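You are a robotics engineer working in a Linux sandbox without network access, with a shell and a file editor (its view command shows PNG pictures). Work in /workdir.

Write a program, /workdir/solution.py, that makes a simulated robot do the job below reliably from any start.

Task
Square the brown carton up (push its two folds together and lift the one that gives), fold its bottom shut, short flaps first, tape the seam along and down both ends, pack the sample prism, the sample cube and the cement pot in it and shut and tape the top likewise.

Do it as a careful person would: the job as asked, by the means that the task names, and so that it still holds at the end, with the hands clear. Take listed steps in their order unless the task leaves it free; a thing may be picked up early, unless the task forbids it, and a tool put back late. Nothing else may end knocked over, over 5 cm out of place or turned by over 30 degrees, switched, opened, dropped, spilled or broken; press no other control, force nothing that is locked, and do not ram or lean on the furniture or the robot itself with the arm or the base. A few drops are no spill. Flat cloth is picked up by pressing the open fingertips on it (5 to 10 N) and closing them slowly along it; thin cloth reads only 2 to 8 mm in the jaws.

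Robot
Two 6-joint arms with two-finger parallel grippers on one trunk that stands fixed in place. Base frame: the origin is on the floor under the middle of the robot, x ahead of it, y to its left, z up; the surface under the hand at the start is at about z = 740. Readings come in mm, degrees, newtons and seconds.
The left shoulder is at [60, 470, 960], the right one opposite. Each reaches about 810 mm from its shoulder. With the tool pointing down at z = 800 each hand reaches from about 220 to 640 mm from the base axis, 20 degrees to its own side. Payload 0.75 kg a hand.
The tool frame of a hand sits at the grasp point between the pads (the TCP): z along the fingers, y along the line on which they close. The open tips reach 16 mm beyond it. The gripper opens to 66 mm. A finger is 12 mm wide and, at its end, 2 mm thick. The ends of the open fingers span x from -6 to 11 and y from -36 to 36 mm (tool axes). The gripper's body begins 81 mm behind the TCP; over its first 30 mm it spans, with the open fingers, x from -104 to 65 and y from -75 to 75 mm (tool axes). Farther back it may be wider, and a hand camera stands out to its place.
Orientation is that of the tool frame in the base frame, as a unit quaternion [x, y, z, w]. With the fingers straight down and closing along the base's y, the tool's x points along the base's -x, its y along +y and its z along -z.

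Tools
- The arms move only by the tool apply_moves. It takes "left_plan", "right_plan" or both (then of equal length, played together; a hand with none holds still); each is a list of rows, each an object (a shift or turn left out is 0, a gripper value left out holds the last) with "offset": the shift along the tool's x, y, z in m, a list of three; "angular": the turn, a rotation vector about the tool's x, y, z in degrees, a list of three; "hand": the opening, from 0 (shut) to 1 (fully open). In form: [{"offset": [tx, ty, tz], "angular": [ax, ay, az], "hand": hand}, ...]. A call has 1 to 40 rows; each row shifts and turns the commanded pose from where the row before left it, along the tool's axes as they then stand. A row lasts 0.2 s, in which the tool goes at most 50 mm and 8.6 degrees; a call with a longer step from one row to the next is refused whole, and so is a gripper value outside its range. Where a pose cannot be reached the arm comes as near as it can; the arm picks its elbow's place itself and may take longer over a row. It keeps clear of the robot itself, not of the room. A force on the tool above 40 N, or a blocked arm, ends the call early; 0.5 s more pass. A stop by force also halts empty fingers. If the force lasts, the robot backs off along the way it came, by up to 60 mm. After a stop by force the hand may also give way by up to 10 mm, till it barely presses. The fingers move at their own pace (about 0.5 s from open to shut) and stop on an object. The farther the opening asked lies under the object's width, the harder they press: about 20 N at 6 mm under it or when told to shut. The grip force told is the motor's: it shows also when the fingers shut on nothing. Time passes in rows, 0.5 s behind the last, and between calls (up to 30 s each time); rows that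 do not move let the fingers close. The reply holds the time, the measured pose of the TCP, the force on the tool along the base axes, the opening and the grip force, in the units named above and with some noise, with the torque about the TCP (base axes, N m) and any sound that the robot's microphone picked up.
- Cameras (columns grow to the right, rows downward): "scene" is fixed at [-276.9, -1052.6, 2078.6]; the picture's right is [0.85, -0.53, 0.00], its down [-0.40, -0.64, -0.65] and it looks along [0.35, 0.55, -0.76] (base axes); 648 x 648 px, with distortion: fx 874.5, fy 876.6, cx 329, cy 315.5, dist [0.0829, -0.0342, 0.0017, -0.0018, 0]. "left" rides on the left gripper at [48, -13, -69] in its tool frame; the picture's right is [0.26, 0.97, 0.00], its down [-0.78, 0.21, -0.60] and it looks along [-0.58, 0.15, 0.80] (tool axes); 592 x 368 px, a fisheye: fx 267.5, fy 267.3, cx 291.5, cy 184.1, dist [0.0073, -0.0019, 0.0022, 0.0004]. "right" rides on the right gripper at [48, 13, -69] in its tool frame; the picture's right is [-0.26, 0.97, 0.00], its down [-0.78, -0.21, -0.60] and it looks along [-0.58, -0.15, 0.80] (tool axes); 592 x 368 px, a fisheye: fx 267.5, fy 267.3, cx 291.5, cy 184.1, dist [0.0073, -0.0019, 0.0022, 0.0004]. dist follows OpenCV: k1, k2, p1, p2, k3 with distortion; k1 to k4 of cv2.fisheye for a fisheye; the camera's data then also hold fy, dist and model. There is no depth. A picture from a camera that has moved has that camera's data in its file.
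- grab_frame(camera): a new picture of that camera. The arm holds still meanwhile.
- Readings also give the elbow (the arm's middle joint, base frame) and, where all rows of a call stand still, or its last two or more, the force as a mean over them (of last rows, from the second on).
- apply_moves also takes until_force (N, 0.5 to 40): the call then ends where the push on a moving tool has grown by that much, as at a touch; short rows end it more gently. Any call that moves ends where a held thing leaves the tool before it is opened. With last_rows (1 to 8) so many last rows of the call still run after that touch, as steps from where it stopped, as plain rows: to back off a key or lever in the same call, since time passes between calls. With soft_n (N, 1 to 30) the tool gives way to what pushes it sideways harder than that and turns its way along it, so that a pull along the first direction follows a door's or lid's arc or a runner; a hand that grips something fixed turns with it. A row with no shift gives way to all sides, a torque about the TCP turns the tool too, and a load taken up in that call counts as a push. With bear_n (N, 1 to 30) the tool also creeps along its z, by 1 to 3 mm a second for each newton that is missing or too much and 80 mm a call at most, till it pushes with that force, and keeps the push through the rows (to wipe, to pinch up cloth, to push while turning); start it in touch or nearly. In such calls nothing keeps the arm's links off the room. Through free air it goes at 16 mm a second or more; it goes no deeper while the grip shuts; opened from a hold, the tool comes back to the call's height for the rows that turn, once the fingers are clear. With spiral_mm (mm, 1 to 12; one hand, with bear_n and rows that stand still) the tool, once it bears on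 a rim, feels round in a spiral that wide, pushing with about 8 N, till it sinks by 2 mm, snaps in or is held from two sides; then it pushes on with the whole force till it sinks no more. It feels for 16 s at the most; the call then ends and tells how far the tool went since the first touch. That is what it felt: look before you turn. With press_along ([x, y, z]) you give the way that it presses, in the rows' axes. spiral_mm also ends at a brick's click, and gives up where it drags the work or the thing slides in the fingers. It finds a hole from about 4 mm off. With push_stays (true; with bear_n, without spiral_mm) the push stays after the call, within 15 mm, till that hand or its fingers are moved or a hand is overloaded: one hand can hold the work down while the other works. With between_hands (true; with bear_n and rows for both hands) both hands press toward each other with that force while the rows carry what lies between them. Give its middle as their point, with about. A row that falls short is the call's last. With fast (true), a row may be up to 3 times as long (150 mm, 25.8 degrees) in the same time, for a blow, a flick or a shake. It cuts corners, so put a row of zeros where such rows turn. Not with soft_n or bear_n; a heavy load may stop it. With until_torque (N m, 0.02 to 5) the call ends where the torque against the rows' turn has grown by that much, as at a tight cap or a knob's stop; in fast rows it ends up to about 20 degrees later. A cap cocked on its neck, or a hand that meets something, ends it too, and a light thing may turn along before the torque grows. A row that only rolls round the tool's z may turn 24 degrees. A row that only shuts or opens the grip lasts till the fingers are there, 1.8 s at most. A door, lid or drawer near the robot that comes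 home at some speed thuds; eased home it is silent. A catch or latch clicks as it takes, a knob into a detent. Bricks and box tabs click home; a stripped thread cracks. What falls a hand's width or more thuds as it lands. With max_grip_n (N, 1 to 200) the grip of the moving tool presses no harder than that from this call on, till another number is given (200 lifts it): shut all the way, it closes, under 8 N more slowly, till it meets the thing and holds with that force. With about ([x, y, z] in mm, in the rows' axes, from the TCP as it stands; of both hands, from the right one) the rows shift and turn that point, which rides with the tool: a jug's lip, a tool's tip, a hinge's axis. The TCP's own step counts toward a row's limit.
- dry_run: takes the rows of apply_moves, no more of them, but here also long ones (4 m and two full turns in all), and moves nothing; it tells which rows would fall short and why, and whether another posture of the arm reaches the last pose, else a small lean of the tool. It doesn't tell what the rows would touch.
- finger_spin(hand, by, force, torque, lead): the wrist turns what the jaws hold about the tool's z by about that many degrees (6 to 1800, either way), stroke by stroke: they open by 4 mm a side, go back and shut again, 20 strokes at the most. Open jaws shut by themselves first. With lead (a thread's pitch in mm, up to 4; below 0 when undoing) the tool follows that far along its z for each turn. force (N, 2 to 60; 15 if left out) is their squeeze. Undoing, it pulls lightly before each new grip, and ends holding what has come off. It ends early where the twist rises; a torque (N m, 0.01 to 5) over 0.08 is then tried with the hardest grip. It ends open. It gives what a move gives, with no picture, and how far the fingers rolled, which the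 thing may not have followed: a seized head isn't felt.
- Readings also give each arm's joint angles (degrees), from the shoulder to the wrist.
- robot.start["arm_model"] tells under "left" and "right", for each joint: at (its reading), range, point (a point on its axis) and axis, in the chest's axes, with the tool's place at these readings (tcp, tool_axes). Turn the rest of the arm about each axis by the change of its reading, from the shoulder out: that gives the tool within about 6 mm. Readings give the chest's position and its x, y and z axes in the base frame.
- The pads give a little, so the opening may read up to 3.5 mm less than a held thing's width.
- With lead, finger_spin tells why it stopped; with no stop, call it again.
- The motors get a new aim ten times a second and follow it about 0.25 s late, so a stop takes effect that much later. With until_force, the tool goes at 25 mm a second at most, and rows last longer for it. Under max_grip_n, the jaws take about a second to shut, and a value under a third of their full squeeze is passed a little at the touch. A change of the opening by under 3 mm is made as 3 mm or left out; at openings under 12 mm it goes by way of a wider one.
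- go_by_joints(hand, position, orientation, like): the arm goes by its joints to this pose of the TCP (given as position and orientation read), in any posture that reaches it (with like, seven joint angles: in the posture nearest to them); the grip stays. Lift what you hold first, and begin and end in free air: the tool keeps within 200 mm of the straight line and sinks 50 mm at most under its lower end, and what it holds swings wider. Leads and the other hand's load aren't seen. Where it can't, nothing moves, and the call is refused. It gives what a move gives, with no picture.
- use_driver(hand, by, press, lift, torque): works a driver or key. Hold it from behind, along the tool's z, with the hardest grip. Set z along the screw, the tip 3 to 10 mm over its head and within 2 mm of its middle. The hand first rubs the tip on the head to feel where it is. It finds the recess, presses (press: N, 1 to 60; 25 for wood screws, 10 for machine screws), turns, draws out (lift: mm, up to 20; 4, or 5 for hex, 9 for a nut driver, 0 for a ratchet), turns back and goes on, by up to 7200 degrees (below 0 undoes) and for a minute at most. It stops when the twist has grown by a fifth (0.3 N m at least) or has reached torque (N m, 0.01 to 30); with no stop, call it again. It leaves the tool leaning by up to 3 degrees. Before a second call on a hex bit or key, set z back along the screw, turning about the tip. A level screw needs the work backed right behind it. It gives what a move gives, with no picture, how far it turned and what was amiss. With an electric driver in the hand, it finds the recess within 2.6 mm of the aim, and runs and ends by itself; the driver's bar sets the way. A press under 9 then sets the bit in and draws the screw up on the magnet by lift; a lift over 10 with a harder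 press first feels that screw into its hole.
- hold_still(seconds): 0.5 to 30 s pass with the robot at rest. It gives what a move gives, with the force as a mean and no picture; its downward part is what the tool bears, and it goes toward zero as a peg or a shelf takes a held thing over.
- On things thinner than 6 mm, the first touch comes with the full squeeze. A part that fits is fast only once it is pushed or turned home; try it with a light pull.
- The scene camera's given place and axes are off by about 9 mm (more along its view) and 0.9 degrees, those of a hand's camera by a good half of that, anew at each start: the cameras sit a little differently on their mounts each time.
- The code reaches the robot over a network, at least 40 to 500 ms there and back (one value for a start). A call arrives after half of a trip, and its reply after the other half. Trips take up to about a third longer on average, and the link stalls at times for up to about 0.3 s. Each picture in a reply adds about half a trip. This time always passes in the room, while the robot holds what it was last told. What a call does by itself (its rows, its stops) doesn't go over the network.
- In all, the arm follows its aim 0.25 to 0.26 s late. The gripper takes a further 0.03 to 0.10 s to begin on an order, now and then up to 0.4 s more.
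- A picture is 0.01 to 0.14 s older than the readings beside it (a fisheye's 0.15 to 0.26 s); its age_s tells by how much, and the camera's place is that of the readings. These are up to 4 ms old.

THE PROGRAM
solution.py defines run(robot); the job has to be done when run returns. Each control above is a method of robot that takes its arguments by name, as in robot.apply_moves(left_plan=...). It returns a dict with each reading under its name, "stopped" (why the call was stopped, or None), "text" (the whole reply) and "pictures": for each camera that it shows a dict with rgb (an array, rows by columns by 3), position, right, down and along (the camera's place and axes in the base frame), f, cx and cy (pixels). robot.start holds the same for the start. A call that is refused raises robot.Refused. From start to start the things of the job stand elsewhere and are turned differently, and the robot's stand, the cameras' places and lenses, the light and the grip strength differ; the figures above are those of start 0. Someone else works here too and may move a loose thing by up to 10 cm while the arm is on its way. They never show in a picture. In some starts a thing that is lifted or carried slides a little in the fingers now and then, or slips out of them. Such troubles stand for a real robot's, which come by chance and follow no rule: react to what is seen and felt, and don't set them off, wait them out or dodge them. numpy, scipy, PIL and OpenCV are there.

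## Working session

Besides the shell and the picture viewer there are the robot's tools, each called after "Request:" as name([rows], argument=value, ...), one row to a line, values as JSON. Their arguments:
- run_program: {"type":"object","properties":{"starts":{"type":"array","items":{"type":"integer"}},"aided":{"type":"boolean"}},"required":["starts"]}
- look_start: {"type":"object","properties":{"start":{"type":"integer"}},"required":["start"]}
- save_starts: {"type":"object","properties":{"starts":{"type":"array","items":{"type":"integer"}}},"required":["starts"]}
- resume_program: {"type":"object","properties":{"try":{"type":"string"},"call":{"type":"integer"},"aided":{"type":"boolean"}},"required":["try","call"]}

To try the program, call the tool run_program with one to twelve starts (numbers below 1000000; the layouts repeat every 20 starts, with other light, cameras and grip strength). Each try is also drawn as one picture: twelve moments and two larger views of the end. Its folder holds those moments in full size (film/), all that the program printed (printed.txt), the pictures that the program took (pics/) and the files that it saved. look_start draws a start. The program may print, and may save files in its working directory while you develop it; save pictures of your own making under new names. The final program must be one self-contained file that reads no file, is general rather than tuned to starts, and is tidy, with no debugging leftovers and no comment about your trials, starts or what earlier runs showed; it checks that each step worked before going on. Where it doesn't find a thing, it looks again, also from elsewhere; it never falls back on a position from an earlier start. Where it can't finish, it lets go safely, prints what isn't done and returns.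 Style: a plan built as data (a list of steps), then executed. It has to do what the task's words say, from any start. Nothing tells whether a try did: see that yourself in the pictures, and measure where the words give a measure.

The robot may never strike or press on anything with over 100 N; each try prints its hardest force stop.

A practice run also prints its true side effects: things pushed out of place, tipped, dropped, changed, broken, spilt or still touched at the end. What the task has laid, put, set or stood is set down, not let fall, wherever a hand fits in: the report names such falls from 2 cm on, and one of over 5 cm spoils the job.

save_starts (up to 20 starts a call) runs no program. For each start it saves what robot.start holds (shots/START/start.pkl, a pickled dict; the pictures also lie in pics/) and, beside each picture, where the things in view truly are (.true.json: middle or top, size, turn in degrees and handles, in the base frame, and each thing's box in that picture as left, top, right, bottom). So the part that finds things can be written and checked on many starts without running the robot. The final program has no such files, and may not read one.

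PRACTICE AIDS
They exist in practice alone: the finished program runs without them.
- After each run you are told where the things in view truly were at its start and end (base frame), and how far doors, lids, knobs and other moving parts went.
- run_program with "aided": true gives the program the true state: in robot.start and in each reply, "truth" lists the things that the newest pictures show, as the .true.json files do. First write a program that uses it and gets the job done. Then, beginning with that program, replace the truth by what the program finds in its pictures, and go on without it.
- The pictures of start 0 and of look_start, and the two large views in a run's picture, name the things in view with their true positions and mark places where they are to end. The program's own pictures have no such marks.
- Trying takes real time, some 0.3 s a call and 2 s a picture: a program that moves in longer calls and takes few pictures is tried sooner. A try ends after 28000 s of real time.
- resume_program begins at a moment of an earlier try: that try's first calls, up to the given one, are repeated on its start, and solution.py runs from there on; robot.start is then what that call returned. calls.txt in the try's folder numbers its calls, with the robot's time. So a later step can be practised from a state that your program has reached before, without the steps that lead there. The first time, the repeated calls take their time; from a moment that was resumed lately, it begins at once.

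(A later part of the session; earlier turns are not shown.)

View /workdir/tmp/s.png

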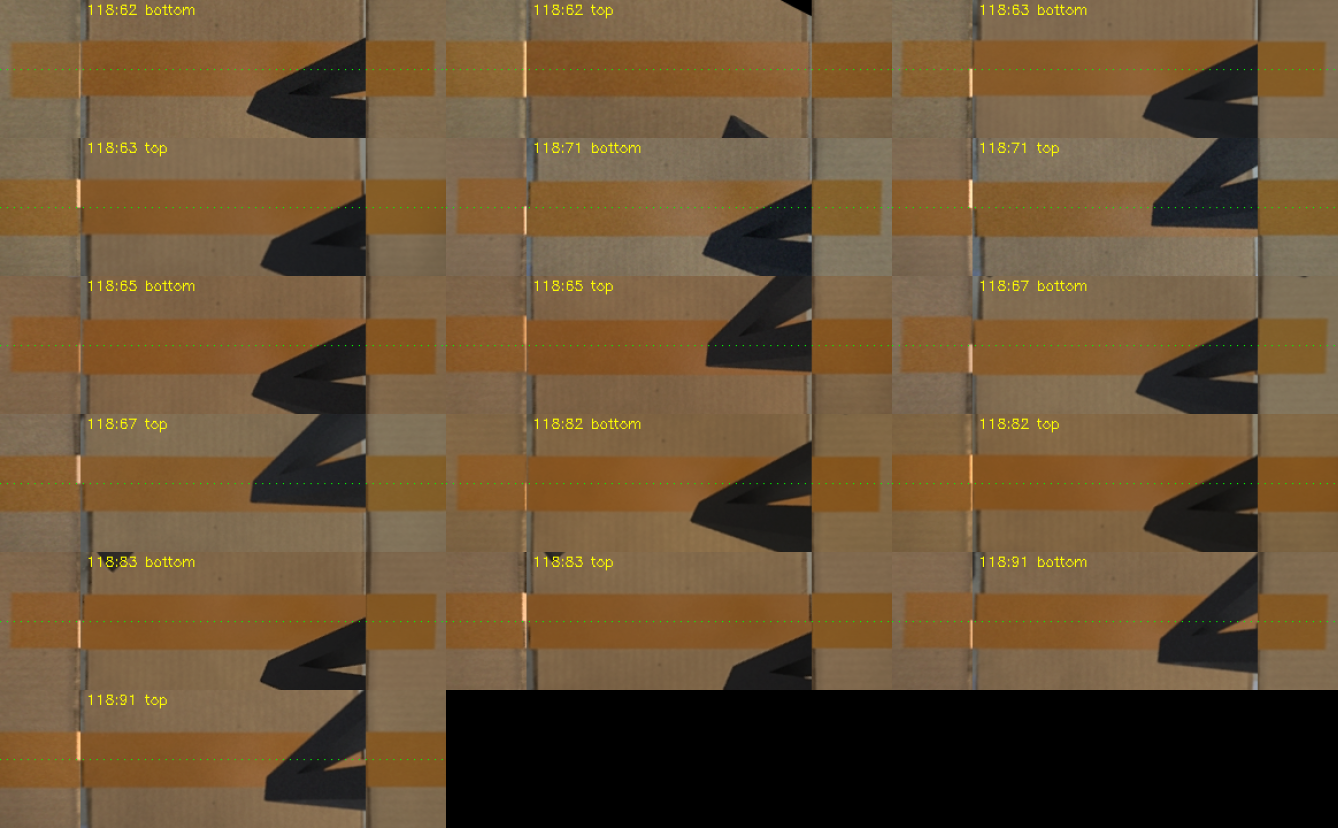

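```bash
cd /workdir && cat dev/tapes.py && cat src/h_tape.py
```

```text
"""tapes.py TRY:START ...  the strips as the check pictures show them, unrolled"""
exec(open('dev/lib.py').read())
import sys
rows=[]
for a in sys.argv[1:]:
    d=folder(*a.split(':')); D=pickle.load(open(d+'/dev.pkl','rb')); names=[s[0] for s in D['states']]
    job,views=load(d); row=[]
    for step in ('check bottom','check top'):
        if step not in names: continue
        i=len(names)-1-names[::-1].index(step); restore(job,pickle.loads(D['states'][i+1][2])); F=job.carton.frame
        vs=[v for v in views if v.step==step and D['states'][i][1]<v.n<=D['states'][i+1][1]]
        above,right,left=[v for v in vs if v.camera=='right'][0],[v for v in vs if v.camera=='right'][-1],[v for v in vs if v.camera=='left'][-1]
        ys=np.arange(60,-60,-1.); parts=[]
        for v,pts in ((left,[(-123.5,TOP-z) for z in range(70,0,-1)]),(above,[(x,TOP) for x in range(-124,124)]),(right,[(123.5,TOP-z) for z in range(0,70)])):
            P=np.array([[(x,y,z) for x,z in pts] for y in ys]); uv=v.project(apply(F,P.reshape(-1,3))).reshape(len(ys),-1,2).astype(np.float32)
            im=cv2.remap(v.rgb[:,:,::-1],uv[...,0],uv[...,1],cv2.INTER_LINEAR).astype(float); parts.append(np.clip(im*130/np.median(im[...,2]),0,255).astype(np.uint8))
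        im=np.hstack(parts); im[60,::6]=(0,255,0); cv2.putText(im,a+' '+step[6:],(75,12),0,.4,(0,255,255),1); row.append(im)
    rows+=row
montage(rows,3,1.15)
# ---------------------------------------------------------------------------------------- tape

GUN_PINCH, GUN_WEIGHT = vec(-76, -17, 27), 4.0          # where the pads take the handle
HANGING_X = 470.0                                       # from here on a gun that slips falls clear of the platform
PINCH_POINT = vec(2, 0, 12)                             # about which the gun swings in a light grip, in the tool frame
# A seat: how far the gun has swung, rocked and twisted between the pads, its shift toward one of them,
# and where along and across the handle they pinch it.
SEAT = vec(22.5, 0, 0, 0, -80, 28)


def gun_hold(seat):
    """The gun's pose in the tool frame, for one seat or many."""
    swing, rock, twist, shift, along, across = np.moveaxis(seat, -1, 0)
    pinched = np.stack([along, np.full_like(along, HANDLE[1]), across], -1)
    return pose(PINCH_POINT + shift[..., None] * Y, spin(1, swing - 90) @ spin(2, rock) @ spin(0, twist)) @ pose(-pinched)


def hold_gun(job, seat):
    job.seat, hold = seat, gun_hold(seat)
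    job.holds["right"] = ("tape gun", hold)
    job.right.load, job.right.contact = (GUN_WEIGHT, apply(hold, GUN_CENTRE)), apply(hold, ROLLER)
    job.right.cargo = np.column_stack([apply(hold, GUN_BALLS[:, :3]), GUN_BALLS[:, 3]])


def fit_seat(job, seats, sigma):
    """Measures how the gun sits in the hand, beginning with the best of some seats; tells whether it is seen there."""
    views, tool = [job.look("right"), job.look("scene", cargo=False)], job.right.tool()
    if job.right.width < 12:
        raise Trouble("the tape gun has left the hand")
    middle = tool @ gun_hold(seats.mean(0))
    glossy = apply(middle, HANDLE + np.linspace(20, -60, 5)[:, None] * X)
    views[0].hiding = np.column_stack([glossy, np.full(5, 17)])
    for used, least in ((views, 0.38), (views[:1], 0.48)):
        seat = seats[sweep(used, HELD_GUN.at(middle), tool @ gun_hold(seats) @ inv(middle), 1.5)]
        found = fit(used, lambda x: HELD_GUN.at(tool @ gun_hold(seat + x)), sigma, step=4, slack=1)
        if found.share > least and found.count > 20:
            hold_gun(job, seat + found.x)
            truth_gun(job, found)  #dev
            return True
        log('  unseen', len(used), found.count, found.share)  #dev
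    return False


def sight_gun(job):
    """Measures the seat of a gun that may have slid anywhere between the pads; tells whether it is seen."""
    return fit_seat(job, SEAT + grid(span(16, 2), span(7, 1.4), (0,), (0,), span(20, 4), span(5, 5)), (4, 4, 0.3, 0.5, 4, 2))


def measure_gun(job):
    if not sight_gun(job):
        raise Trouble("the tape gun is not seen in the hand")


def follow_gun(job):
    """Measures how far the gun has swung and rocked between the fingers, as it does under load."""
    seats = job.seat * (1, 0, 0, 0, 1, 1) + grid(span(5, 1), span(13, 1), *[(0,)] * 4)
    if not fit_seat(job, seats, (3, 4, 0.3, 0.5, 2, 0.5)):
        measure_gun(job)


def roomiest(job, ways):
    """Of several lists of poses for the right hand at the gun, the one that has the most room and leans least."""
    def rating(way):
        q = job.right.joints(np.array(way))
        if not easy(q).all() or np.abs(np.diff(q, axis=0)).max() > 150:
            return -1e3
        room = job.clearance("right", q, ignore=("gun", "table")).min()
        return min(room, 20) - 30 * way[0][2, 2] - 0.01 * np.abs(q[0] - HOME).sum()

    return max(ways, key=rating)


def sweep_gun(job, start, way, push=NONE):
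    """Leads the shut right fingertips from a point along a way."""
    hands = [pointing(start, heading(angle), dip) for angle in range(0, 360, 30) for dip in (88, 75, 62)]
    above, T, end = roomiest(job, [[shifted(T, 100 * Z), T, shifted(T, way)] for T in hands])
    job.grip("right", 0)
    job.travel("right", above)
    job.move(speed=8, right=[shifted(T, 8 * Z), (T, push * Z), (end, push), end, shifted(end, 100 * Z)])
    job.gun = None


def way_home(job):
    return (apply(job.gun_home, GUN_CENTRE) - apply(job.gun, GUN_CENTRE)) * (1, 1, 0)


def topple_gun(job):
    """Tips the gun over by the top of its roll: onto its plate, unless that takes it far from its first place."""
    way = -job.gun[:3, 2] * (-1 if way_home(job) @ job.gun[:3, 2] > 120 else 1)
    sweep_gun(job, apply(job.gun, ROLL) + 52 * Z + 6 * way, 58 * way, way - 7 * Z)


def drag_gun(job):
    """Draws the gun toward its first place, with the fingertips on its roll."""
    way, top = way_home(job), apply(job.gun, GUN_CENTRE) * (1, 1, 0) + (TABLE + 57) * Z
    sweep_gun(job, top, unit(way) * min(110, norm(way)), 3 * unit(way) - 8 * Z)


def lower_gun(job):
    """Takes a leaning gun by its handle, draws it off what it leans on and lets it down."""
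    grip, head = apply(job.gun, (GUN_PINCH[0], *HANDLE[1:])), apply(job.gun, ROLLER)
    toward, way = unit(job.gun[:3, 0] * (1, 1, 0)), way_home(job)
    way = unit(way) * np.clip(norm(way), 130, 200)
    flat = (head + way - norm(head - grip) * toward) * (1, 1, 0) + (TABLE + 45) * Z
    stops = [grip + 90 * Z, grip, grip + 10 * Z, grip + 10 * Z + way, flat]
    above, *stops = roomiest(job, [[pointing(stop, sign * toward, dip, at=PINCH_POINT) for stop in stops]
                                   for sign in (1, -1) for dip in (90, 75, 60, 45)])
    job.grip("right", 1)
    job.travel("right", above)
    job.move(speed=8, rest=2, right=stops[0])
    job.grip("right", 0, 12)
    job.gun = None
    job.move(speed=8, rest=2, right=stops[1:])
    job.grip("right", 1)
    job.shift("right", 120 * Z, speed=15)


def over_gun(job, place, height=0, dip=90):
    """The right hand over the handle of a gun that lies flat, turned as far toward its line as the wrist goes."""
    pinch, toward = apply(place, GUN_PINCH) + height * Z, unit(place[:3, 0] * (1, 1, 0)) * np.sign(place[2, 2])
    hands = [pointing(pinch, spin(2, turn) @ toward, dip, at=PINCH_POINT) for turn in (0, 4, -4, 8, -8, 11, -11)]
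    return next((T for T in hands if easy(job.right.joints(T))), hands[0])


def holding_gun_up(job, place, dip=90):
    """The right hand high enough for the gun to hang, and so far out that it would fall clear of the platform."""
    toward = unit(place[:3, 0] * (1, 1, 0)) * np.sign(place[2, 2])
    ahead = np.clip((HANGING_X - apply(place, GUN_PINCH)[0]) / toward[0], 0, 160) if min(toward[0], place[2, 2]) > 0.5 else 0
    return shifted(over_gun(job, place, 275, dip), ahead * toward)


def see_gun(job, reach):
    """Measures the gun from the right hand above it; forgets its place if it is not seen there."""
    scene, hand = job.look("scene"), job.look("right")
    place, found = fit_on_table([scene, hand], GUN, job.gun, reach)
    if found.share < 0.55:
        place, found = fit_on_table([hand], GUN, job.gun, reach)
    truth_place('blue tape gun', place, found)  #dev
    job.gun = place if found.share > 0.5 and found.count > 30 else None


def come_to_gun(job):
    """Takes the open right hand over the gun's handle, after bringing the gun to lie flat and within reach."""
    def handy():
        q = job.right.joints(np.array([over_gun(job, job.gun), holding_gun_up(job, job.gun)]))
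        log('  handy', easy(q), job.clearance("right", q, ignore=("gun", "table")))  #dev
        return easy(q).all() and job.clearance("right", q, ignore=("gun", "table")).min() > 4

    for _ in range(8):
        if job.gun is None:
            job.find_gun()
        if not lies_level(job.gun):
            lower_gun(job)
        elif abs(job.gun[2, 2]) < 0.5:
            topple_gun(job)
        elif not handy() and norm(way_home(job)) > 40:
            drag_gun(job)
        else:
            before = job.gun
            job.grip("right", 1)
            job.travel("right", over_gun(job, before, 110))
            see_gun(job, 14)
            if job.gun is not None and gap(job.gun, before)[0] < 10:
                return
    raise Trouble("the tape gun does not stay in its place")


def take_gun(job):
    """Lifts the gun in a light grip, so that it swings down, leans the hand and grips hard."""
    come_to_gun(job)
    place = job.gun
    T, trim = over_gun(job, place), job.settle("right", over_gun(job, place, 28)) * (1, 1, 0)
    T = shifted(T, job.feel("right", shifted(T, trim + (TABLE - apply(T, FINGERTIP)[2]) * Z)) * Z)
    job.settle("right", T)
    job.grip("right", 0, 12)
    width = job.grip("right", 0, 12)
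    log('  gun width', width)  #dev
    if abs(width - 21) > 6:
        raise Trouble("the hand has missed the tape gun")
    job.gun = None
    hold_gun(job, SEAT * (0, 1, 1, 1, 1, 1))
    job.move(speed=10, right=holding_gun_up(job, place))
    job.travel("right", holding_gun_up(job, job.gun_home))
    hold_gun(job, SEAT)
    job.move(turn=3, rest=3, right=holding_gun_up(job, job.gun_home, 55))
    job.grip("right", 0)
    sight_gun(job)


# The roller's way: its place along the seam and above the carton's middle, the gun's pitch, the push along the seam
# and down, how far that push rocks the gun in the fingers (as last seen, if not given), and a shift aside.
WALL, FIRM = 135.5, 6.3                                 # the roller's place on an end wall; the rock at which the pads hold
TO_START = ((-156, 70, -68), (-156, 40, -78), (-156, 15, -86), (-138, 15, -86))
UP_START = ((15, -86), (28, -82), (40, -78), (50, -74))    # height and pitch; the push is what the tape needs to take
OVER_START = ((-WALL, 57, -70, 2, 0, 5), (-WALL, 66, -66, 0.5, 0, 2), (-122, 74, -63), (-108, 72, -62))
FIRST_STRETCH = ((-108, 68, -62, 0.7, 5, 0.7), (-104, 68, -62, 1, 8, 3.3), (-88, 68, -62, 1, 10, 5.5), (-68, 68, -63, 1, 10, FIRM))
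ALONG_SEAM = ((-40, 67, -62, 1, 10, FIRM), (0, 67, -60, 1, 10, FIRM), (40, 67, -58, 1, 9, FIRM), (75, 68, -52, 0.5, 7, FIRM),
              (100, 68, -45, 0.5, 5.5, FIRM), (112, 68, -38, 0.5, 4.5, 6))
OVER_END = ((114, 69, -35, 0, 3, 4), (116, 69, -35, 0, 1.5, 1), (120, 72, -35, 0, 0, -1.5), (139, 68, -35))
DOWN_END = tuple((WALL, height, -35, -5.5, 0, -FIRM, -4) for height in (36, 26, 15))
CUT = ((WALL, 4, -35, -5.5, 0, -FIRM, -4), *((WALL, 4, pitch, -3.2, 0, -FIRM, -4) for pitch in (-42, -50, -57)),
       (170, 2, -50))


def roller_at(job, along, height, pitch, forward=0, down=0, rock=None, aside=0):
    """The right hand's pose and push for the roller at a place over the carton; less steep if out of reach."""
    frame, seat = job.carton.frame, job.seat.copy()
    seat[1] = seat[1] if rock is None else rock

    def hand(less):
        R = frame[:3, :3] @ spin(1, 180 + pitch + less) @ spin(0, -90)
        return pose(apply(frame, (along, aside, height)) - R @ ROLLER, R) @ inv(gun_hold(seat))

    return job.right.within_reach(hand), forward * job.carton.along - down * Z


def roll(job, waypoints, speed=5):
    """Leads the roller through waypoints; gives the sounds heard: "rip" as tape runs off, "snap" as it parts."""
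    job.heard.clear()
    for waypoint in waypoints:
        job.move(speed=speed, turn=2, rest=2, right=roller_at(job, *waypoint))
        follow_gun(job)
        truth_roller(job, waypoint)  #dev
    return set(job.heard)


def on_start_wall(job, height, pitch, push):
    """A waypoint on the left wall, shifted against the drift that the wall's slight skew gives the roller."""
    return -WALL, height, pitch, push, 0, FIRM, job.carton.shear - 92


def stick_tape(job, height, pitch, pushes):
    """Presses the roller on the left wall, harder and then to either side, till tape runs off.

    Gives a push that keeps it running; the seam is taken to lie where the tape has stuck."""
    carton, most = job.carton, pushes[-1]
    for push, aside in [(push, 0) for push in pushes] + [(most, -8), (most, 8), (most + 1.5, 0)]:
        base = shifted(carton.base, aside * carton.frame[:3, 1])
        off_wall = [(-WALL - 5, height, pitch)] * int(gap(base, job.carton.base)[0] > 1)
        job.carton = carton._replace(base=base)
        if "rip" in roll(job, off_wall + [on_start_wall(job, height, pitch, push)], 4):
            return np.clip(push + 0.5, 4.5, 6)
    raise Trouble("the tape does not take on the carton's end")


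def climb_start_wall(job):
    """Sticks the tape's end on the left wall and rolls it up to the edge; gives the sounds heard on the way."""
    push = stick_tape(job, *UP_START[0], (3, 4, 5))
    heard = roll(job, [on_start_wall(job, *stop, push) for stop in UP_START[1:3]])
    if "rip" not in heard:
        push = stick_tape(job, *UP_START[2], (push + 1, push + 1.5))
    return heard | roll(job, [on_start_wall(job, *UP_START[3], push)])


def roller_place(job):
    return apply(inv(job.carton.frame), job.right.tip)


def meet_end_wall(job):
    """Brings the roller onto the right wall below its edge, on which it would ride up; gives the sounds heard."""
    heard = set()
    for height in (46, 40, 34):
        heard |= roll(job, [(141, height + 2, -35), (WALL, height, -35, -2.5, 0, -3.5, -2), (WALL, height, -35, -4.5, 0, -6, -4)], 4)
        if roller_place(job)[2] < TOP - 6:
            return heard
    raise Trouble("the roller does not get over the carton's edge")


def press_beside_seam(job):
    """Moves the left fingertips out of the gun's way, to keep the carton from sliding."""
    beside = FOLD_NEAR._replace(offset=-20, radius=24)
    T, job.pressing = job.left.goal, False
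    job.move(speed=8, left=[(T, -3 * Z), shifted(T, 14 * Z - 10 * job.carton.frame[:3, 1]),
                            on_flap(job, "left", beside, 90, above=16)[0], on_flap(job, "left", beside, 90, 14)])


def tape_seam(job):
    """Lays one strip up the left wall, along the seam and down the right wall, and cuts it."""
    near = shifted(job.right.goal, (job.carton.frame[0, 3] + 20 - job.right.tip[0]) * X + 50 * Z)
    job.move(speed=20, turn=4, right=[near, roller_at(job, 250, 100, -65, aside=60)])
    measure_gun(job)
    job.move(speed=20, turn=4, right=[roller_at(job, 60, 100, -55, aside=80), roller_at(job, -150, 100, -60, aside=60)])
    job.move(speed=5, left=(job.left.goal, job.left.push - 2.5 * Z))
    measure_gun(job)
    roll(job, TO_START, 8)
    heard = climb_start_wall(job) | roll(job, OVER_START + FIRST_STRETCH)
    press_beside_seam(job)
    job.glance_at_carton("left")
    heard |= roll(job, ALONG_SEAM) | roll(job, OVER_END, 4) | meet_end_wall(job) | roll(job, DOWN_END, 4)
    cut = "snap" in roll(job, CUT, 5)
    job.move(speed=8, left=[(job.left.goal, -2 * Z), shifted(job.left.goal, 25 * Z), shifted(job.left.goal, 90 * Z)])
    if "snap" in heard or not cut:
        raise Trouble("the tape has not gone on in one strip")


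def bare_places(carton, views):
    """The places along the seam and down the end walls that have the hue of the card beside them, and no gloss."""
    places = [(along, TOP, Z) for along in span(108, 18)]
    places += [(end * (HALF_LONG + BOARD), TOP - depth, end * carton.along) for end in (-1, 1) for depth in (12, 22, 32)]
    band, bare = span(14, 2), []
    for along, height, outward in places:
        points, contrasts = apply(carton.frame, grid((along,), np.r_[band, band / 2 - 44, band / 2 + 44], (height,))), []
        for view in views:
            if view.sees(points).all() and unit(view.T[:3, 3] - points[0]) @ outward > 0.2:
                brown, grey = (np.median(view.sample(tint, view.project(points)).reshape(3, -1), 1) for tint in ("brown", "grey"))
                contrasts.append(np.abs(brown[0] - brown[1:]).min() + 2 * max(grey[0] - grey[1:].max(), 0))
        log('  tape', along, height, np.round(100 * np.array(contrasts)))  #dev
        if contrasts and max(contrasts) < 0.045:
            bare.append((along, height))
    return bare


def check_tape(job):
    """Looks at the strip from above and from both ends."""
    frame = job.carton.frame
    for side in SIDES:
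        job.grip(side, 1)
    above = job.look_at("right", apply(frame, (-50, 0, TOP)), apply(frame, (30, 0, TOP + 220)))
    for side, end in reversed(SIGN.items()):
        job.face(side, apply(frame, (90 * end, 0, TOP)), apply(frame, (290 * end, 0, TOP + 130)))
    views = job.measure_carton(*SIDES)
    if job.carton.shows_open(views, job.gun):
        raise Trouble("the tape does not hold the flaps")
    if bare_places(job.carton, views + [above]):
        raise Trouble("the tape does not run all the way")


def lay_gun_down(job):
    """Stands the gun on its roller end at its first place and lets it swing flat in a light grip."""
    home, hold = job.gun_home, job.holds["right"][1]
    foot, grip = ROLLER * (1, 1, 0), apply(inv(hold), PINCH_POINT)

    def gun(pitch):
        return home @ pose(foot) @ pose(NONE, spin(1, pitch)) @ pose(-foot - 12 * sind(pitch) * X)

    def hand(pitch, dip):
        return pointing(apply(gun(pitch), grip), home[:3, 0], dip, at=PINCH_POINT)

    along, _, height = roller_place(job)
    if along < WALL + 20:
        job.move(speed=15, turn=3, right=[roller_at(job, stop, 110, -60, aside=70) for stop in np.linspace(along, 280, 3)])
    elif along < 240:
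        job.move(speed=8, turn=2, right=roller_at(job, 300, height + 10, -50))
    upright, dip = gun(72) @ inv(hold), 72 - atand(hold[0, 0], hold[2, 0])
    level_with = shifted(upright, (job.right.goal[0, 3] - upright[0, 3]) * X + 60 * Z)
    job.move(speed=20, turn=4, right=[level_with, shifted(upright, 45 * Z)])
    job.move(speed=6, rest=2, right=upright)
    job.right.load = (GUN_WEIGHT / 2, PINCH_POINT)
    job.grip("right", 0, 12)
    job.move(speed=7, turn=3, right=[hand(72 * (1 - t), dip + (90 - dip) * min(1, 1.3 * t)) for t in np.linspace(0.15, 1, 8)])
    job.forget_hold("right")
    job.gun = home
    job.move(rest=2, right=job.right.goal)
    job.grip("right", 1)
    job.shift("right", 120 * Z, speed=15)


def put_gun_back(job):
    """Lays the gun down, and anew if it does not lie as it did at first."""
    for _ in range(3):
        if "right" in job.holds:
            lay_gun_down(job)
            see_gun(job, 28)
        if job.gun is None:
            job.find_gun()
        distance, angle = gap(job.gun, job.gun_home)
        if distance < 38 and angle < 20:
            return
        take_gun(job)
    raise Trouble("the tape gun does not come to lie in its place")
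```

```bash
cd /workdir && cat dev/k; grep -n "=====" runs/118_start63/log.txt | cut -c1-80 | sed -n 1,30p; awk '/===== tape bottom/{c++} c==1' runs/118_start63/log.txt | grep -E "roller|heard|TROUBLE|glance|carton" | cut -c1-210 | head -70
```

```text
#!/bin/bash
# dev/k FOLDER [first line]: log without the details; of carton fits only the last of each call
grep -vE "fold|crossing|raised|  roll|  hold|  tape" $1/log.txt | tail -n +${2:-1} | awk '{if($0~/ carton /){if(h!=""&&$1!=p)print h; h=$0;p=$1}else{if(h!="")print h; h=""; print}}END{if(h!="")print h}' | W=${W:-140} /workdir/dev/c
1:[0] ===== calibrate clock 0 cpu 0
20:[139] ===== survey clock 231 cpu 23
40:[167] ===== make room clock 283 cpu 39
52:[226] ===== make room clock 379 cpu 40
78:[320] ===== open clock 537 cpu 51
97:[395] ===== square clock 654 cpu 60
108:[422] ===== stand clock 715 cpu 67
114:[455] ===== centre bottom clock 782 cpu 70
115:[455] ===== shut bottom clock 782 cpu 70
168:[530] ===== take gun clock 898 cpu 74
174:[558] ===== tape bottom clock 950 cpu 76
263:[720] ===== centre bottom clock 1175 cpu 106
276:[744] ===== shut bottom clock 1228 cpu 113
278:[750] ===== take gun clock 1245 cpu 114
287:[774] ===== centre bottom clock 1286 cpu 115
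290:[782] ===== shut bottom clock 1299 cpu 115
291:[782] ===== take gun clock 1299 cpu 115
301:[827] ===== tape bottom clock 1394 cpu 140
306:[830] ===== centre bottom clock 1402 cpu 140
309:[837] ===== shut bottom clock 1412 cpu 140
310:[837] ===== take gun clock 1412 cpu 140
325:[898] ===== tape bottom clock 1573 cpu 200
419:[1060] ===== gun back clock 1800 cpu 230
421:[1072] ===== check bottom clock 1834 cpu 231
458:[1085] ===== turn upright clock 1853 cpu 233
464:[1121] ===== centre top clock 1922 cpu 236
465:[1121] ===== pack prism clock 1922 cpu 236
472:[1161] ===== pack cube clock 2003 cpu 237
479:[1197] ===== pack pot clock 2069 cpu 238
486:[1232] ===== shut top clock 2132 cpu 239
[562]   hold pivot 18.4 inplane -0.6 twist -0.1 grip [-75.13 -17.17  35.25] roller [ 74.06 -37.11 215.41] (156, 0.57) w 21.8 | true pivot 17.3 inplane -0.1 twist 0.0 grip [-77.82 -17.59  32.18] roller [ 68.15 -
[567]   hold pivot 19.3 inplane -0.7 twist -0.1 grip [-72.11 -17.21  35.18] roller [ 76.17 -37.42 211.36] (122, 0.52) w 21.8 | true pivot 17.5 inplane -0.2 twist 0.0 grip [-77.17 -17.47  35.54] roller [ 71.83 -
[571]   hold pivot 19.2 inplane -0.9 twist -0.1 grip [-70.73 -17.1   35.63] roller [ 75.91 -38.25 209.85] (102, 0.51) w 21.8 | true pivot 17.5 inplane -0.3 twist 0.0 grip [-76.84 -17.06  35.43] roller [ 71.77 -
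[575]   hold pivot 18.4 inplane -1.0 twist 0.2 grip [-71.33 -17.03  35.9 ] roller [ 73.33 -38.59 211.39] (92, 0.48) w 21.8 | true pivot 17.5 inplane -0.3 twist 0.0 grip [-76.   -17.1   36.33] roller [ 72.23 -36
[579]   hold pivot 18.1 inplane -1.0 twist 0.1 grip [-71.23 -17.03  36.31] roller [ 72.84 -38.51 211.48] (78, 0.41) w 21.8 | true pivot 17.4 inplane -0.7 twist 0.0 grip [-76.06 -17.42  35.93] roller [ 71.47 -37
[583]   hold pivot 18.1 inplane -1.0 twist 0.1 grip [-70.98 -17.    36.49] roller [ 72.78 -38.79 211.19] (86, 0.48) w 21.8 | true pivot 17.2 inplane -0.1 twist 0.0 grip [-76.28 -17.02  36.79] roller [ 71.84 -35
[584]   ! {'heard': 'rip'}
[587]   hold pivot 17.1 inplane 4.6 twist 0.0 grip [-71.79 -17.57  36.41] roller [ 70.2  -17.4  215.82] (74, 0.49) w 22.9 | true pivot 16.2 inplane 6.4 twist 0.0 grip [-77.67 -17.52  35.86] roller [ 68.19  -9.7
[588]   ! {'heard': 'rip'}
[591]   hold pivot 17.5 inplane 4.8 twist 0.0 grip [-71.39 -17.49  36.48] roller [ 71.6  -16.55 215.01] (81, 0.5) w 22.9 | true pivot 16.4 inplane 6.3 twist 0.0 grip [-76.99 -17.31  36.16] roller [ 69.33 -10.74
[595]   hold pivot 17.0 inplane 4.7 twist 0.0 grip [-71.71 -17.55  36.54] roller [ 69.96 -16.91 215.86] (94, 0.54) w 22.9 | true pivot 16.1 inplane 6.7 twist 0.0 grip [-77.3  -17.06  35.74] roller [ 67.97  -9.0
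[596]   ! {'heard': 'rip'}
[599]   hold pivot 16.8 inplane 4.6 twist -0.0 grip [-71.7  -17.57  36.72] roller [ 69.49 -17.33 215.97] (101, 0.49) w 22.9 | true pivot 16.1 inplane 6.6 twist 0.0 grip [-77.02 -16.61  35.08] roller [ 66.97  -9
[603]   hold pivot 17.5 inplane 3.9 twist -0.1 grip [-70.86 -17.63  37.05] roller [ 72.12 -19.99 213.96] (84, 0.46) w 22.6 | true pivot 16.4 inplane 5.6 twist 0.0 grip [-78.21 -16.82  35.6 ] roller [ 69.08 -13.
[607]   hold pivot 18.1 inplane 0.2 twist -0.2 grip [-70.9  -17.18  36.61] roller [ 73.43 -33.99 211.72] (110, 0.54) w 21.8 | true pivot 16.0 inplane 0.4 twist 0.0 grip [-78.66 -17.18  35.59] roller [ 66.88 -33
[611]   hold pivot 18.4 inplane 0.1 twist -0.2 grip [-71.66 -17.27  35.88] roller [ 73.78 -34.45 212.29] (124, 0.57) w 21.8 | true pivot 16.0 inplane 1.1 twist 0.0 grip [-78.98 -16.58  35.32] roller [ 66.91 -31
[615]   hold pivot 17.6 inplane -0.3 twist -0.1 grip [-72.61 -17.24  35.48] roller [ 71.   -35.81 214.03] (123, 0.56) w 21.8 | true pivot 15.6 inplane 0.1 twist 0.0 grip [-78.24 -16.4   35.03] roller [ 64.77 -3
[619]   hold pivot 16.6 inplane 0.6 twist -0.1 grip [-73.48 -17.28  35.18] roller [ 67.53 -32.43 216.64] (133, 0.6) w 21.8 | true pivot 15.0 inplane 1.1 twist 0.0 grip [-78.05 -17.01  35.15] roller [ 62.94 -30.
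[623]   hold pivot 14.7 inplane 5.1 twist -0.0 grip [-72.69 -17.75  35.78] roller [ 61.41 -15.21 219.6 ] (104, 0.52) w 22.6 | true pivot 13.8 inplane 6.7 twist 0.0 grip [-78.19 -16.28  35.01] roller [ 58.94  -9
[627]   hold pivot 15.2 inplane 5.7 twist -0.0 grip [-72.43 -17.76  35.66] roller [ 63.09 -12.95 218.99] (118, 0.55) w 22.9 | true pivot 13.5 inplane 6.4 twist 0.0 grip [-78.35 -16.39  34.74] roller [ 57.28 -10
[631]   hold pivot 15.5 inplane 5.9 twist -0.0 grip [-72.32 -17.76  35.58] roller [ 64.09 -12.02 218.64] (120, 0.58) w 22.9 | true pivot 13.9 inplane 6.7 twist 0.0 grip [-78.   -16.56  34.41] roller [ 58.54  -9
[635]   carton bottom up [ 328.39 -131.82] -92.65 shear 88.0 [90 90 90 90] (18, 'l', 131, 0.9) front wall [ 242. -125.  882.] | true cent [237.0, -125.0, 881.0] yaw -91.0 tilt 90 87.7 90 90 90 91
[639]   hold pivot 15.6 inplane 6.2 twist -0.1 grip [-72.45 -17.83  35.42] roller [ 64.29 -11.   218.75] (121, 0.6) w 22.9 | true pivot 14.0 inplane 6.9 twist 0.0 grip [-78.15 -16.64  33.97] roller [ 58.6   -8.
[640]   ! {'heard': 'snap'}
[643]   hold pivot 16.1 inplane 6.7 twist -0.1 grip [-73.47 -17.82  35.18] roller [ 66.31  -9.05 219.28] (106, 0.5) w 22.9 | true pivot 13.2 inplane 6.5 twist 0.0 grip [-78.52 -16.12  34.14] roller [ 55.72 -10.
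[647]   hold pivot 14.7 inplane 6.0 twist -0.1 grip [-73.41 -18.19  35.55] roller [ 61.62 -11.35 220.45] (123, 0.54) w 22.9 | true pivot 13.2 inplane 6.9 twist 0.0 grip [-77.72 -16.33  32.83] roller [ 54.48  -9
[648]   ! {'heard': 'rip'}
[651]   hold pivot 12.1 inplane 3.6 twist 0.1 grip [-74.46 -18.61  36.5 ] roller [ 52.9  -19.62 223.17] (131, 0.56) w 22.9 | true pivot 13.0 inplane 6.5 twist 0.0 grip [-78.63 -16.33  32.71] roller [ 53.84 -10.
[652]   ! {'heard': 'rip'}
[655]   hold pivot 13.8 inplane 4.9 twist 0.0 grip [-77.27 -17.99  35.79] roller [ 59.09 -15.3  224.9 ] (152, 0.66) w 22.9 | true pivot 13.8 inplane 6.1 twist 0.0 grip [-78.25 -15.98  31.9 ] roller [ 55.64 -12.
[656]   ! {'heard': 'rip'}
[659]   hold pivot 13.8 inplane 5.1 twist 0.2 grip [-77.52 -17.87  35.06] roller [ 58.39 -14.43 225.41] (190, 0.69) w 22.9 | true pivot 13.9 inplane 7.0 twist 0.0 grip [-78.88 -15.53  31.5 ] roller [ 56.14  -9.
[663]   hold pivot 14.0 inplane 3.9 twist 0.1 grip [-77.65 -17.77  34.99] roller [ 59.32 -19.19 224.94] (190, 0.67) w 22.6 | true pivot 14.0 inplane 5.5 twist 0.0 grip [-79.14 -15.39  31.71] roller [ 56.63 -15.
[667]   hold pivot 14.8 inplane 0.7 twist -0.2 grip [-78.9  -17.14  34.31] roller [ 61.71 -32.24 224.08] (212, 0.68) w 21.8 | true pivot 13.9 inplane 1.1 twist 0.0 grip [-79.84 -15.8   31.55] roller [ 55.92 -32
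[671]   hold pivot 14.6 inplane -1.3 twist -0.2 grip [-78.84 -17.15  34.1 ] roller [ 60.16 -39.68 223.18] (217, 0.7) w 21.8 | true pivot 14.1 inplane -0.7 twist 0.0 grip [-79.97 -15.76  31.24] roller [ 56.04 -3
[675]   hold pivot 14.7 inplane -1.3 twist -0.2 grip [-79.16 -17.13  34.06] roller [ 60.75 -39.82 223.33] (207, 0.66) w 21.8 | true pivot 13.8 inplane -1.0 twist 0.0 grip [-79.3  -16.06  30.7 ] roller [ 54.26 -
[679]   hold pivot 14.6 inplane -1.4 twist -0.2 grip [-78.9  -17.09  33.99] roller [ 60.19 -40.28 223.13] (205, 0.65) w 21.8 | true pivot 14.0 inplane -0.7 twist 0.0 grip [-79.88 -15.23  30.9 ] roller [ 55.3  -
[683]   hold pivot 13.7 inplane -4.9 twist -0.1 grip [-80.04 -17.11  33.93] roller [ 56.23 -53.77 222.36] (209, 0.63) w 22.6 | true pivot 13.2 inplane -4.1 twist 0.0 grip [-80.85 -15.44  30.87] roller [ 51.66 -
[687]   hold pivot 13.2 inplane -6.8 twist -0.3 grip [-80.2  -17.02  34.01] roller [ 54.45 -61.01 221.02] (221, 0.64) w 22.9 | true pivot 13.2 inplane -6.2 twist 0.0 grip [-80.54 -14.83  30.73] roller [ 51.23 -
[688]   ! {'heard': 'rip'}
[691]   hold pivot 13.1 inplane -6.8 twist -0.3 grip [-80.08 -17.04  33.84] roller [ 53.65 -60.9  221.12] (221, 0.65) w 22.9 | true pivot 12.7 inplane -6.0 twist 0.0 grip [-80.44 -15.67  31.08] roller [ 49.59 -
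[695]   hold pivot 13.1 inplane -6.8 twist -0.3 grip [-80.22 -17.06  33.67] roller [ 53.53 -60.88 221.29] (224, 0.65) w 22.9 | true pivot 12.8 inplane -6.6 twist 0.0 grip [-80.83 -15.98  30.92] roller [ 49.67 -
[696]   ! {'heard': 'rip'}
[699]   hold pivot 13.1 inplane -6.8 twist -0.3 grip [-80.46 -17.06  33.7 ] roller [ 53.88 -60.85 221.48] (227, 0.65) w 22.9 | true pivot 12.8 inplane -5.8 twist 0.0 grip [-80.86 -15.33  31.27] roller [ 50.28 -
[703]   hold pivot 13.3 inplane -6.8 twist -0.3 grip [-80.57 -17.05  33.8 ] roller [ 54.67 -60.92 221.37] (200, 0.61) w 22.9 | true pivot 12.7 inplane -6.4 twist 0.0 grip [-81.26 -15.47  31.43] roller [ 50.06 -
[707]   hold pivot 12.9 inplane -6.9 twist -0.2 grip [-80.09 -17.08  33.79] roller [ 53.01 -61.09 221.22] (203, 0.61) w 22.9 | true pivot 12.7 inplane -6.3 twist 0.0 grip [-81.09 -16.19  30.73] roller [ 49.5  -
[708]   ! {'heard': 'snap'}
[711]   hold pivot 12.6 inplane -7.0 twist -0.1 grip [-80.18 -17.19  34.2 ] roller [ 52.05 -61.35 221.47] (221, 0.66) w 22.9 | true pivot 12.7 inplane -6.3 twist 0.0 grip [-81.41 -16.55  31.21] roller [ 49.78 -
[715]   hold pivot 12.9 inplane -6.7 twist -0.0 grip [-79.93 -17.35  34.25] roller [ 53.24 -60.04 221.26] (164, 0.57) w 22.9 | true pivot 12.5 inplane -5.8 twist 0.0 grip [-81.34 -15.66  31.74] roller [ 49.68 -
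[719]   hold pivot 12.2 inplane -7.0 twist 0.2 grip [-79.91 -17.42  34.59] roller [ 50.83 -61.33 221.44] (235, 0.72) w 22.9 | true pivot 12.5 inplane -6.4 twist 0.0 grip [-80.81 -15.73  31.1 ] roller [ 48.84 -6
[720] TROUBLE the tape has not gone on in one strip
[744]   carton bottom up [ 328.93 -130.85] -91.47 shear 88.0 [90 90 90 90] (18, 'lr', 328, 0.93) front wall [ 242. -126.  882.] | true cent [240.0, -126.0, 881.0] yaw -91.0 tilt 90 88.0 90 90 89 91
[744]   carton bottom up [ 329.41 -130.67] -91.64 shear 88.29 [1 2 4 0] (18, 'lr', 219, 0.43) front wall [ 243. -126.  882.] | true cent [240.0, -126.0, 881.0] yaw -91.0 tilt 90 88.0 90 90 89 91
[744]   carton bottom up [ 329.43 -130.9 ] -91.58 shear 88.31 [ 1 28  4 34] (18, 'lr', 243, 0.55) front wall [ 243. -126.  882.] | true cent [240.0, -126.0, 881.0] yaw -91.0 tilt 90 88.0 90 90 89 91
[744]   carton bottom up [ 329.46 -131.06] -91.76 shear 88.21 [ 3 42  4 54] (18, 'lr', 259, 0.55) front wall [ 243. -126.  882.] | true cent [240.0, -126.0, 881.0] yaw -91.0 tilt 90 88.0 90 90 89 91
[744]   carton bottom up [ 329.42 -130.91] -91.7 shear 88.2 [ 0 59  4 65] (18, 'lr', 254, 0.55) front wall [ 243. -126.  882.] | true cent [240.0, -126.0, 881.0] yaw -91.0 tilt 90 88.0 90 90 89 91
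[744]   carton bottom up [ 329.44 -130.8 ] -91.68 shear 88.25 [ 1 85  4 85] (18, 'lr', 245, 0.54) front wall [ 243. -126.  882.] | true cent [240.0, -126.0, 881.0] yaw -91.0 tilt 90 88.0 90 90 89 91
[744]   carton bottom up [ 328.81 -130.73] -91.36 shear 88.22 [ 1 88 61 88] (18, 'lr', 350, 0.76) front wall [ 242. -126.  882.] | true cent [240.0, -126.0, 881.0] yaw -91.0 tilt 90 88.0 90 90 89 91
[744]   carton bottom up [ 328.92 -130.74] -91.5 shear 88.13 [25 90 32 90] (18, 'lr', 318, 0.7) front wall [ 242. -126.  882.] | true cent [240.0, -126.0, 881.0] yaw -91.0 tilt 90 88.0 90 90 89 91
[744]   carton bottom up [ 329.03 -130.71] -91.4 shear 88.24 [51 90 48 90] (18, 'lr', 365, 0.76) front wall [ 242. -126.  882.] | true cent [240.0, -126.0, 881.0] yaw -91.0 tilt 90 88.0 90 90 89 91
[744]   carton bottom up [ 328.84 -130.69] -91.36 shear 88.34 [69 90 66 90] (18, 'lr', 343, 0.86) front wall [ 242. -126.  882.] | true cent [240.0, -126.0, 881.0] yaw -91.0 tilt 90 88.0 90 90 89 91
[744]   carton bottom up [ 328.93 -130.85] -91.47 shear 88.0 [90 90 90 90] (18, 'lr', 328, 0.93) front wall [ 242. -126.  882.] | true cent [240.0, -126.0, 881.0] yaw -91.0 tilt 90 88.0 90 90 89 91
[748]   carton bottom up [ 328.02 -131.91] -91.02 shear 88.0 [90 90 90 90] (18, 'l', 117, 0.91) front wall [ 241. -127.  882.] | true cent [240.0, -126.0, 881.0] yaw -91.0 tilt 90 88.0 90 90 89 91
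[774] TROUBLE stopped in row 10 (right hand): the held thing left the tool
[782]   carton bottom up [ 327.53 -131.36] -91.2 shear 88.0 [90 90 90 90] (18, 'r', 174, 0.96) front wall [ 241. -127.  882.] | true cent [239.0, -125.0, 881.0] yaw -91.0 tilt 90 88.0 90 90 90 90
[827]   hold pivot 17.2 inplane -0.3 twist 0.1 grip [-77.28 -17.2   34.43] roller [ 69.73 -35.85 219.35] (205, 0.68) w 21.8 | true pivot 17.7 inplane -0.1 twist 0.0 grip [-78.84 -18.89  30.68] roller [ 68.44 -3
```

```bash
cd /workdir && python3 dev/lat2.py 118 2>&1 | cut -c1-220 | head -40; grep -E "^\[(61[0-9]|62[0-9]|63[0-9]|64[0-9]|65[0-9])\]" runs/118_start63/log.txt | grep -v "  hold" | cut -c1-200
```

```text
118:62 b   2   3   2   0   2   3   3 | before -4,5,-0.7 | 158 0.93: -4,5,-0.2
118:62 t   4   4   1  -0  -1   1   2 | before -4,3,-0.0 | 126 0.89: -4,1,0.1
118:63 b  10   9  21  17   6   3   3 | before 3,-1,-0.7 | 131 0.9: 5,0,-1.7
118:63 b   .   .   .   .   .   .   .
118:63 b   6   1   8  10   6   2   3 | before 2,-2,-0.1 | 123 0.93: 2,0,-0.5
118:63 t   7   5  10  11   7   4   4 | before 2,-2,-0.5 | 81 0.88: 3,-1,-0.5
118:65 b  -0   1   4   6   4  -0   1 | before -3,3,0.0 | 91 0.95: -2,2,0.2
118:65 t  -1  -0   4   5   4  -1   1 | before -4,2,0.1 | 77 0.88: -3,2,0.5
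118:67 b   4   5   2   4   3   2   1 | before 9,-1,-0.3 | 111 0.9: 10,0,-0.0
118:67 t   1   5   3   3   4   0   2 | before 9,1,-0.2 | 89 0.78: 9,2,-0.0
118:71 b   2   1   2   2  -1  -3  -3 | before 0,0,-0.8 | 127 0.98: 1,-5,-0.4
118:71 t  -3  -1  -1  -1  -1   0  -1 | before 0,-3,-1.0 | 104 1.0: 1,-2,-0.8
118:82 b   5   8   4   2   4   2   3 | before -3,5,0.0 | 110 0.98: -1,3,0.8
118:82 t   4   8   2  -0  -0  -3  -1 | before -3,6,1.0 | 75 0.88: -4,4,-0.1
118:83 b   2   2   3   1  -2   1   1 | before 0,1,-0.9 | 167 0.96: 0,1,-0.9
118:83 t  -1  -0   3   1   1   1   2 | before 1,-2,-0.3 | 137 1.0: 0,-2,-0.3
118:91 b   0  -1   2   3   1   2  -2 | before 1,-4,-0.4 | 141 0.96: 2,-3,-0.3
118:91 t   5   5   3  -0  -4   0  -0 | before 1,-6,-0.9 | 116 0.97: 1,-6,-0.9
mean [2.69 3.2  4.34 3.71 1.9  0.79 1.19] sd [3.19 3.25 4.74 4.67 3.06 1.88 1.89]
[611]   roll (-122, 74, -63) sw 18.4/16.0 rk 0.1 at [-123.    1.   74.] pitch -63 true [-130.   11.   69.] [] cent [238.0, -125.0, 881.0] yaw -91.0 tilt 90 87 90
[615]   roll (-108, 72, -62) sw 17.6/15.6 rk -0.3 at [-109.    9.   74.] pitch -62 true [-112.   18.   69.] [] cent [238.0, -125.0, 881.0] yaw -91.0 tilt 90 87 90
[619]   roll (-108, 68, -62, 0.7, 5, 0.7) sw 16.6/15.0 rk 0.6 at [-108.   10.   73.] pitch -61 true [-112.   17.   69.] [] cent [238.0, -125.0, 881.0] yaw -91.0 tilt 90 87 90
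[623]   roll (-104, 68, -62, 1, 8, 3.3) sw 14.7/13.8 rk 5.1 at [-107.   11.   72.] pitch -60 true [-114.   15.   69.] [] cent [238.0, -125.0, 881.0] yaw -91.0 tilt 90 87 90
[627]   roll (-88, 68, -62, 1, 10, 5.5) sw 15.2/13.5 rk 5.7 at [-88.   7.  73.] pitch -61 true [-93.  15.  68.] [] cent [237.0, -125.0, 881.0] yaw -91.0 tilt 90 87 90
[631]   roll (-68, 68, -63, 1, 10, 6.3) sw 15.5/13.9 rk 5.9 at [-67.   6.  73.] pitch -62 true [-71.  14.  69.] [] cent [236.0, -125.0, 881.0] yaw -91.0 tilt 90 87 90
[635]   carton bottom up [ 328.39 -131.82] -92.65 shear 88.0 [90 90 90 90] (18, 'l', 131, 0.9) front wall [ 242. -125.  882.] | true cent [237.0, -125.0, 881.0] yaw -91.0 tilt 90 87.7 90 90 90 91
[639]   roll (-40, 67, -62, 1, 10, 6.3) sw 15.6/14.0 rk 6.2 at [-44.   0.  73.] pitch -61 true [-48.   8.  68.] [] cent [237.0, -125.0, 881.0] yaw -91.0 tilt 90 90 90
[640]   ! {'heard': 'snap'}
[643]   roll (0, 67, -60, 1, 10, 6.3) sw 16.1/13.2 rk 6.7 at [-7.  0. 74.] pitch -58 true [-7. 13. 68.] ['snap'] cent [237.0, -125.0, 881.0] yaw -91.0 tilt 90 90 90
[647]   roll (40, 67, -58, 1, 9, 6.3) sw 14.7/13.2 rk 6.0 at [36.  7. 73.] pitch -57 true [33. 16. 69.] ['snap'] cent [238.0, -125.0, 881.0] yaw -91.0 tilt 90 90 90
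[648]   ! {'heard': 'rip'}
[651]   roll (75, 68, -52, 0.5, 7, 6.3) sw 12.1/13.0 rk 3.6 at [78.  9. 68.] pitch -54 true [68. 10. 68.] ['snap', 'rip'] cent [238.0, -125.0, 881.0] yaw -91.0 tilt 90 90 90
[652]   ! {'heard': 'rip'}
[655]   roll (100, 68, -45, 0.5, 5.5, 6.3) sw 13.8/13.8 rk 4.9 at [100.  -3.  67.] pitch -46 true [97.  1. 67.] ['snap', 'rip', 'rip'] cent [238.0, -125.0, 881.0] yaw -91.0 tilt 90 90 90
[656]   ! {'heard': 'rip'}
[659]   roll (112, 68, -38, 0.5, 4.5, 6) sw 13.8/13.9 rk 5.1 at [115.   1.  67.] pitch -39 true [110.   4.  69.] ['snap', 'rip', 'rip', 'rip'] cent [238.0, -125.0, 881.0] yaw -91.0 tilt 90 90 90
```

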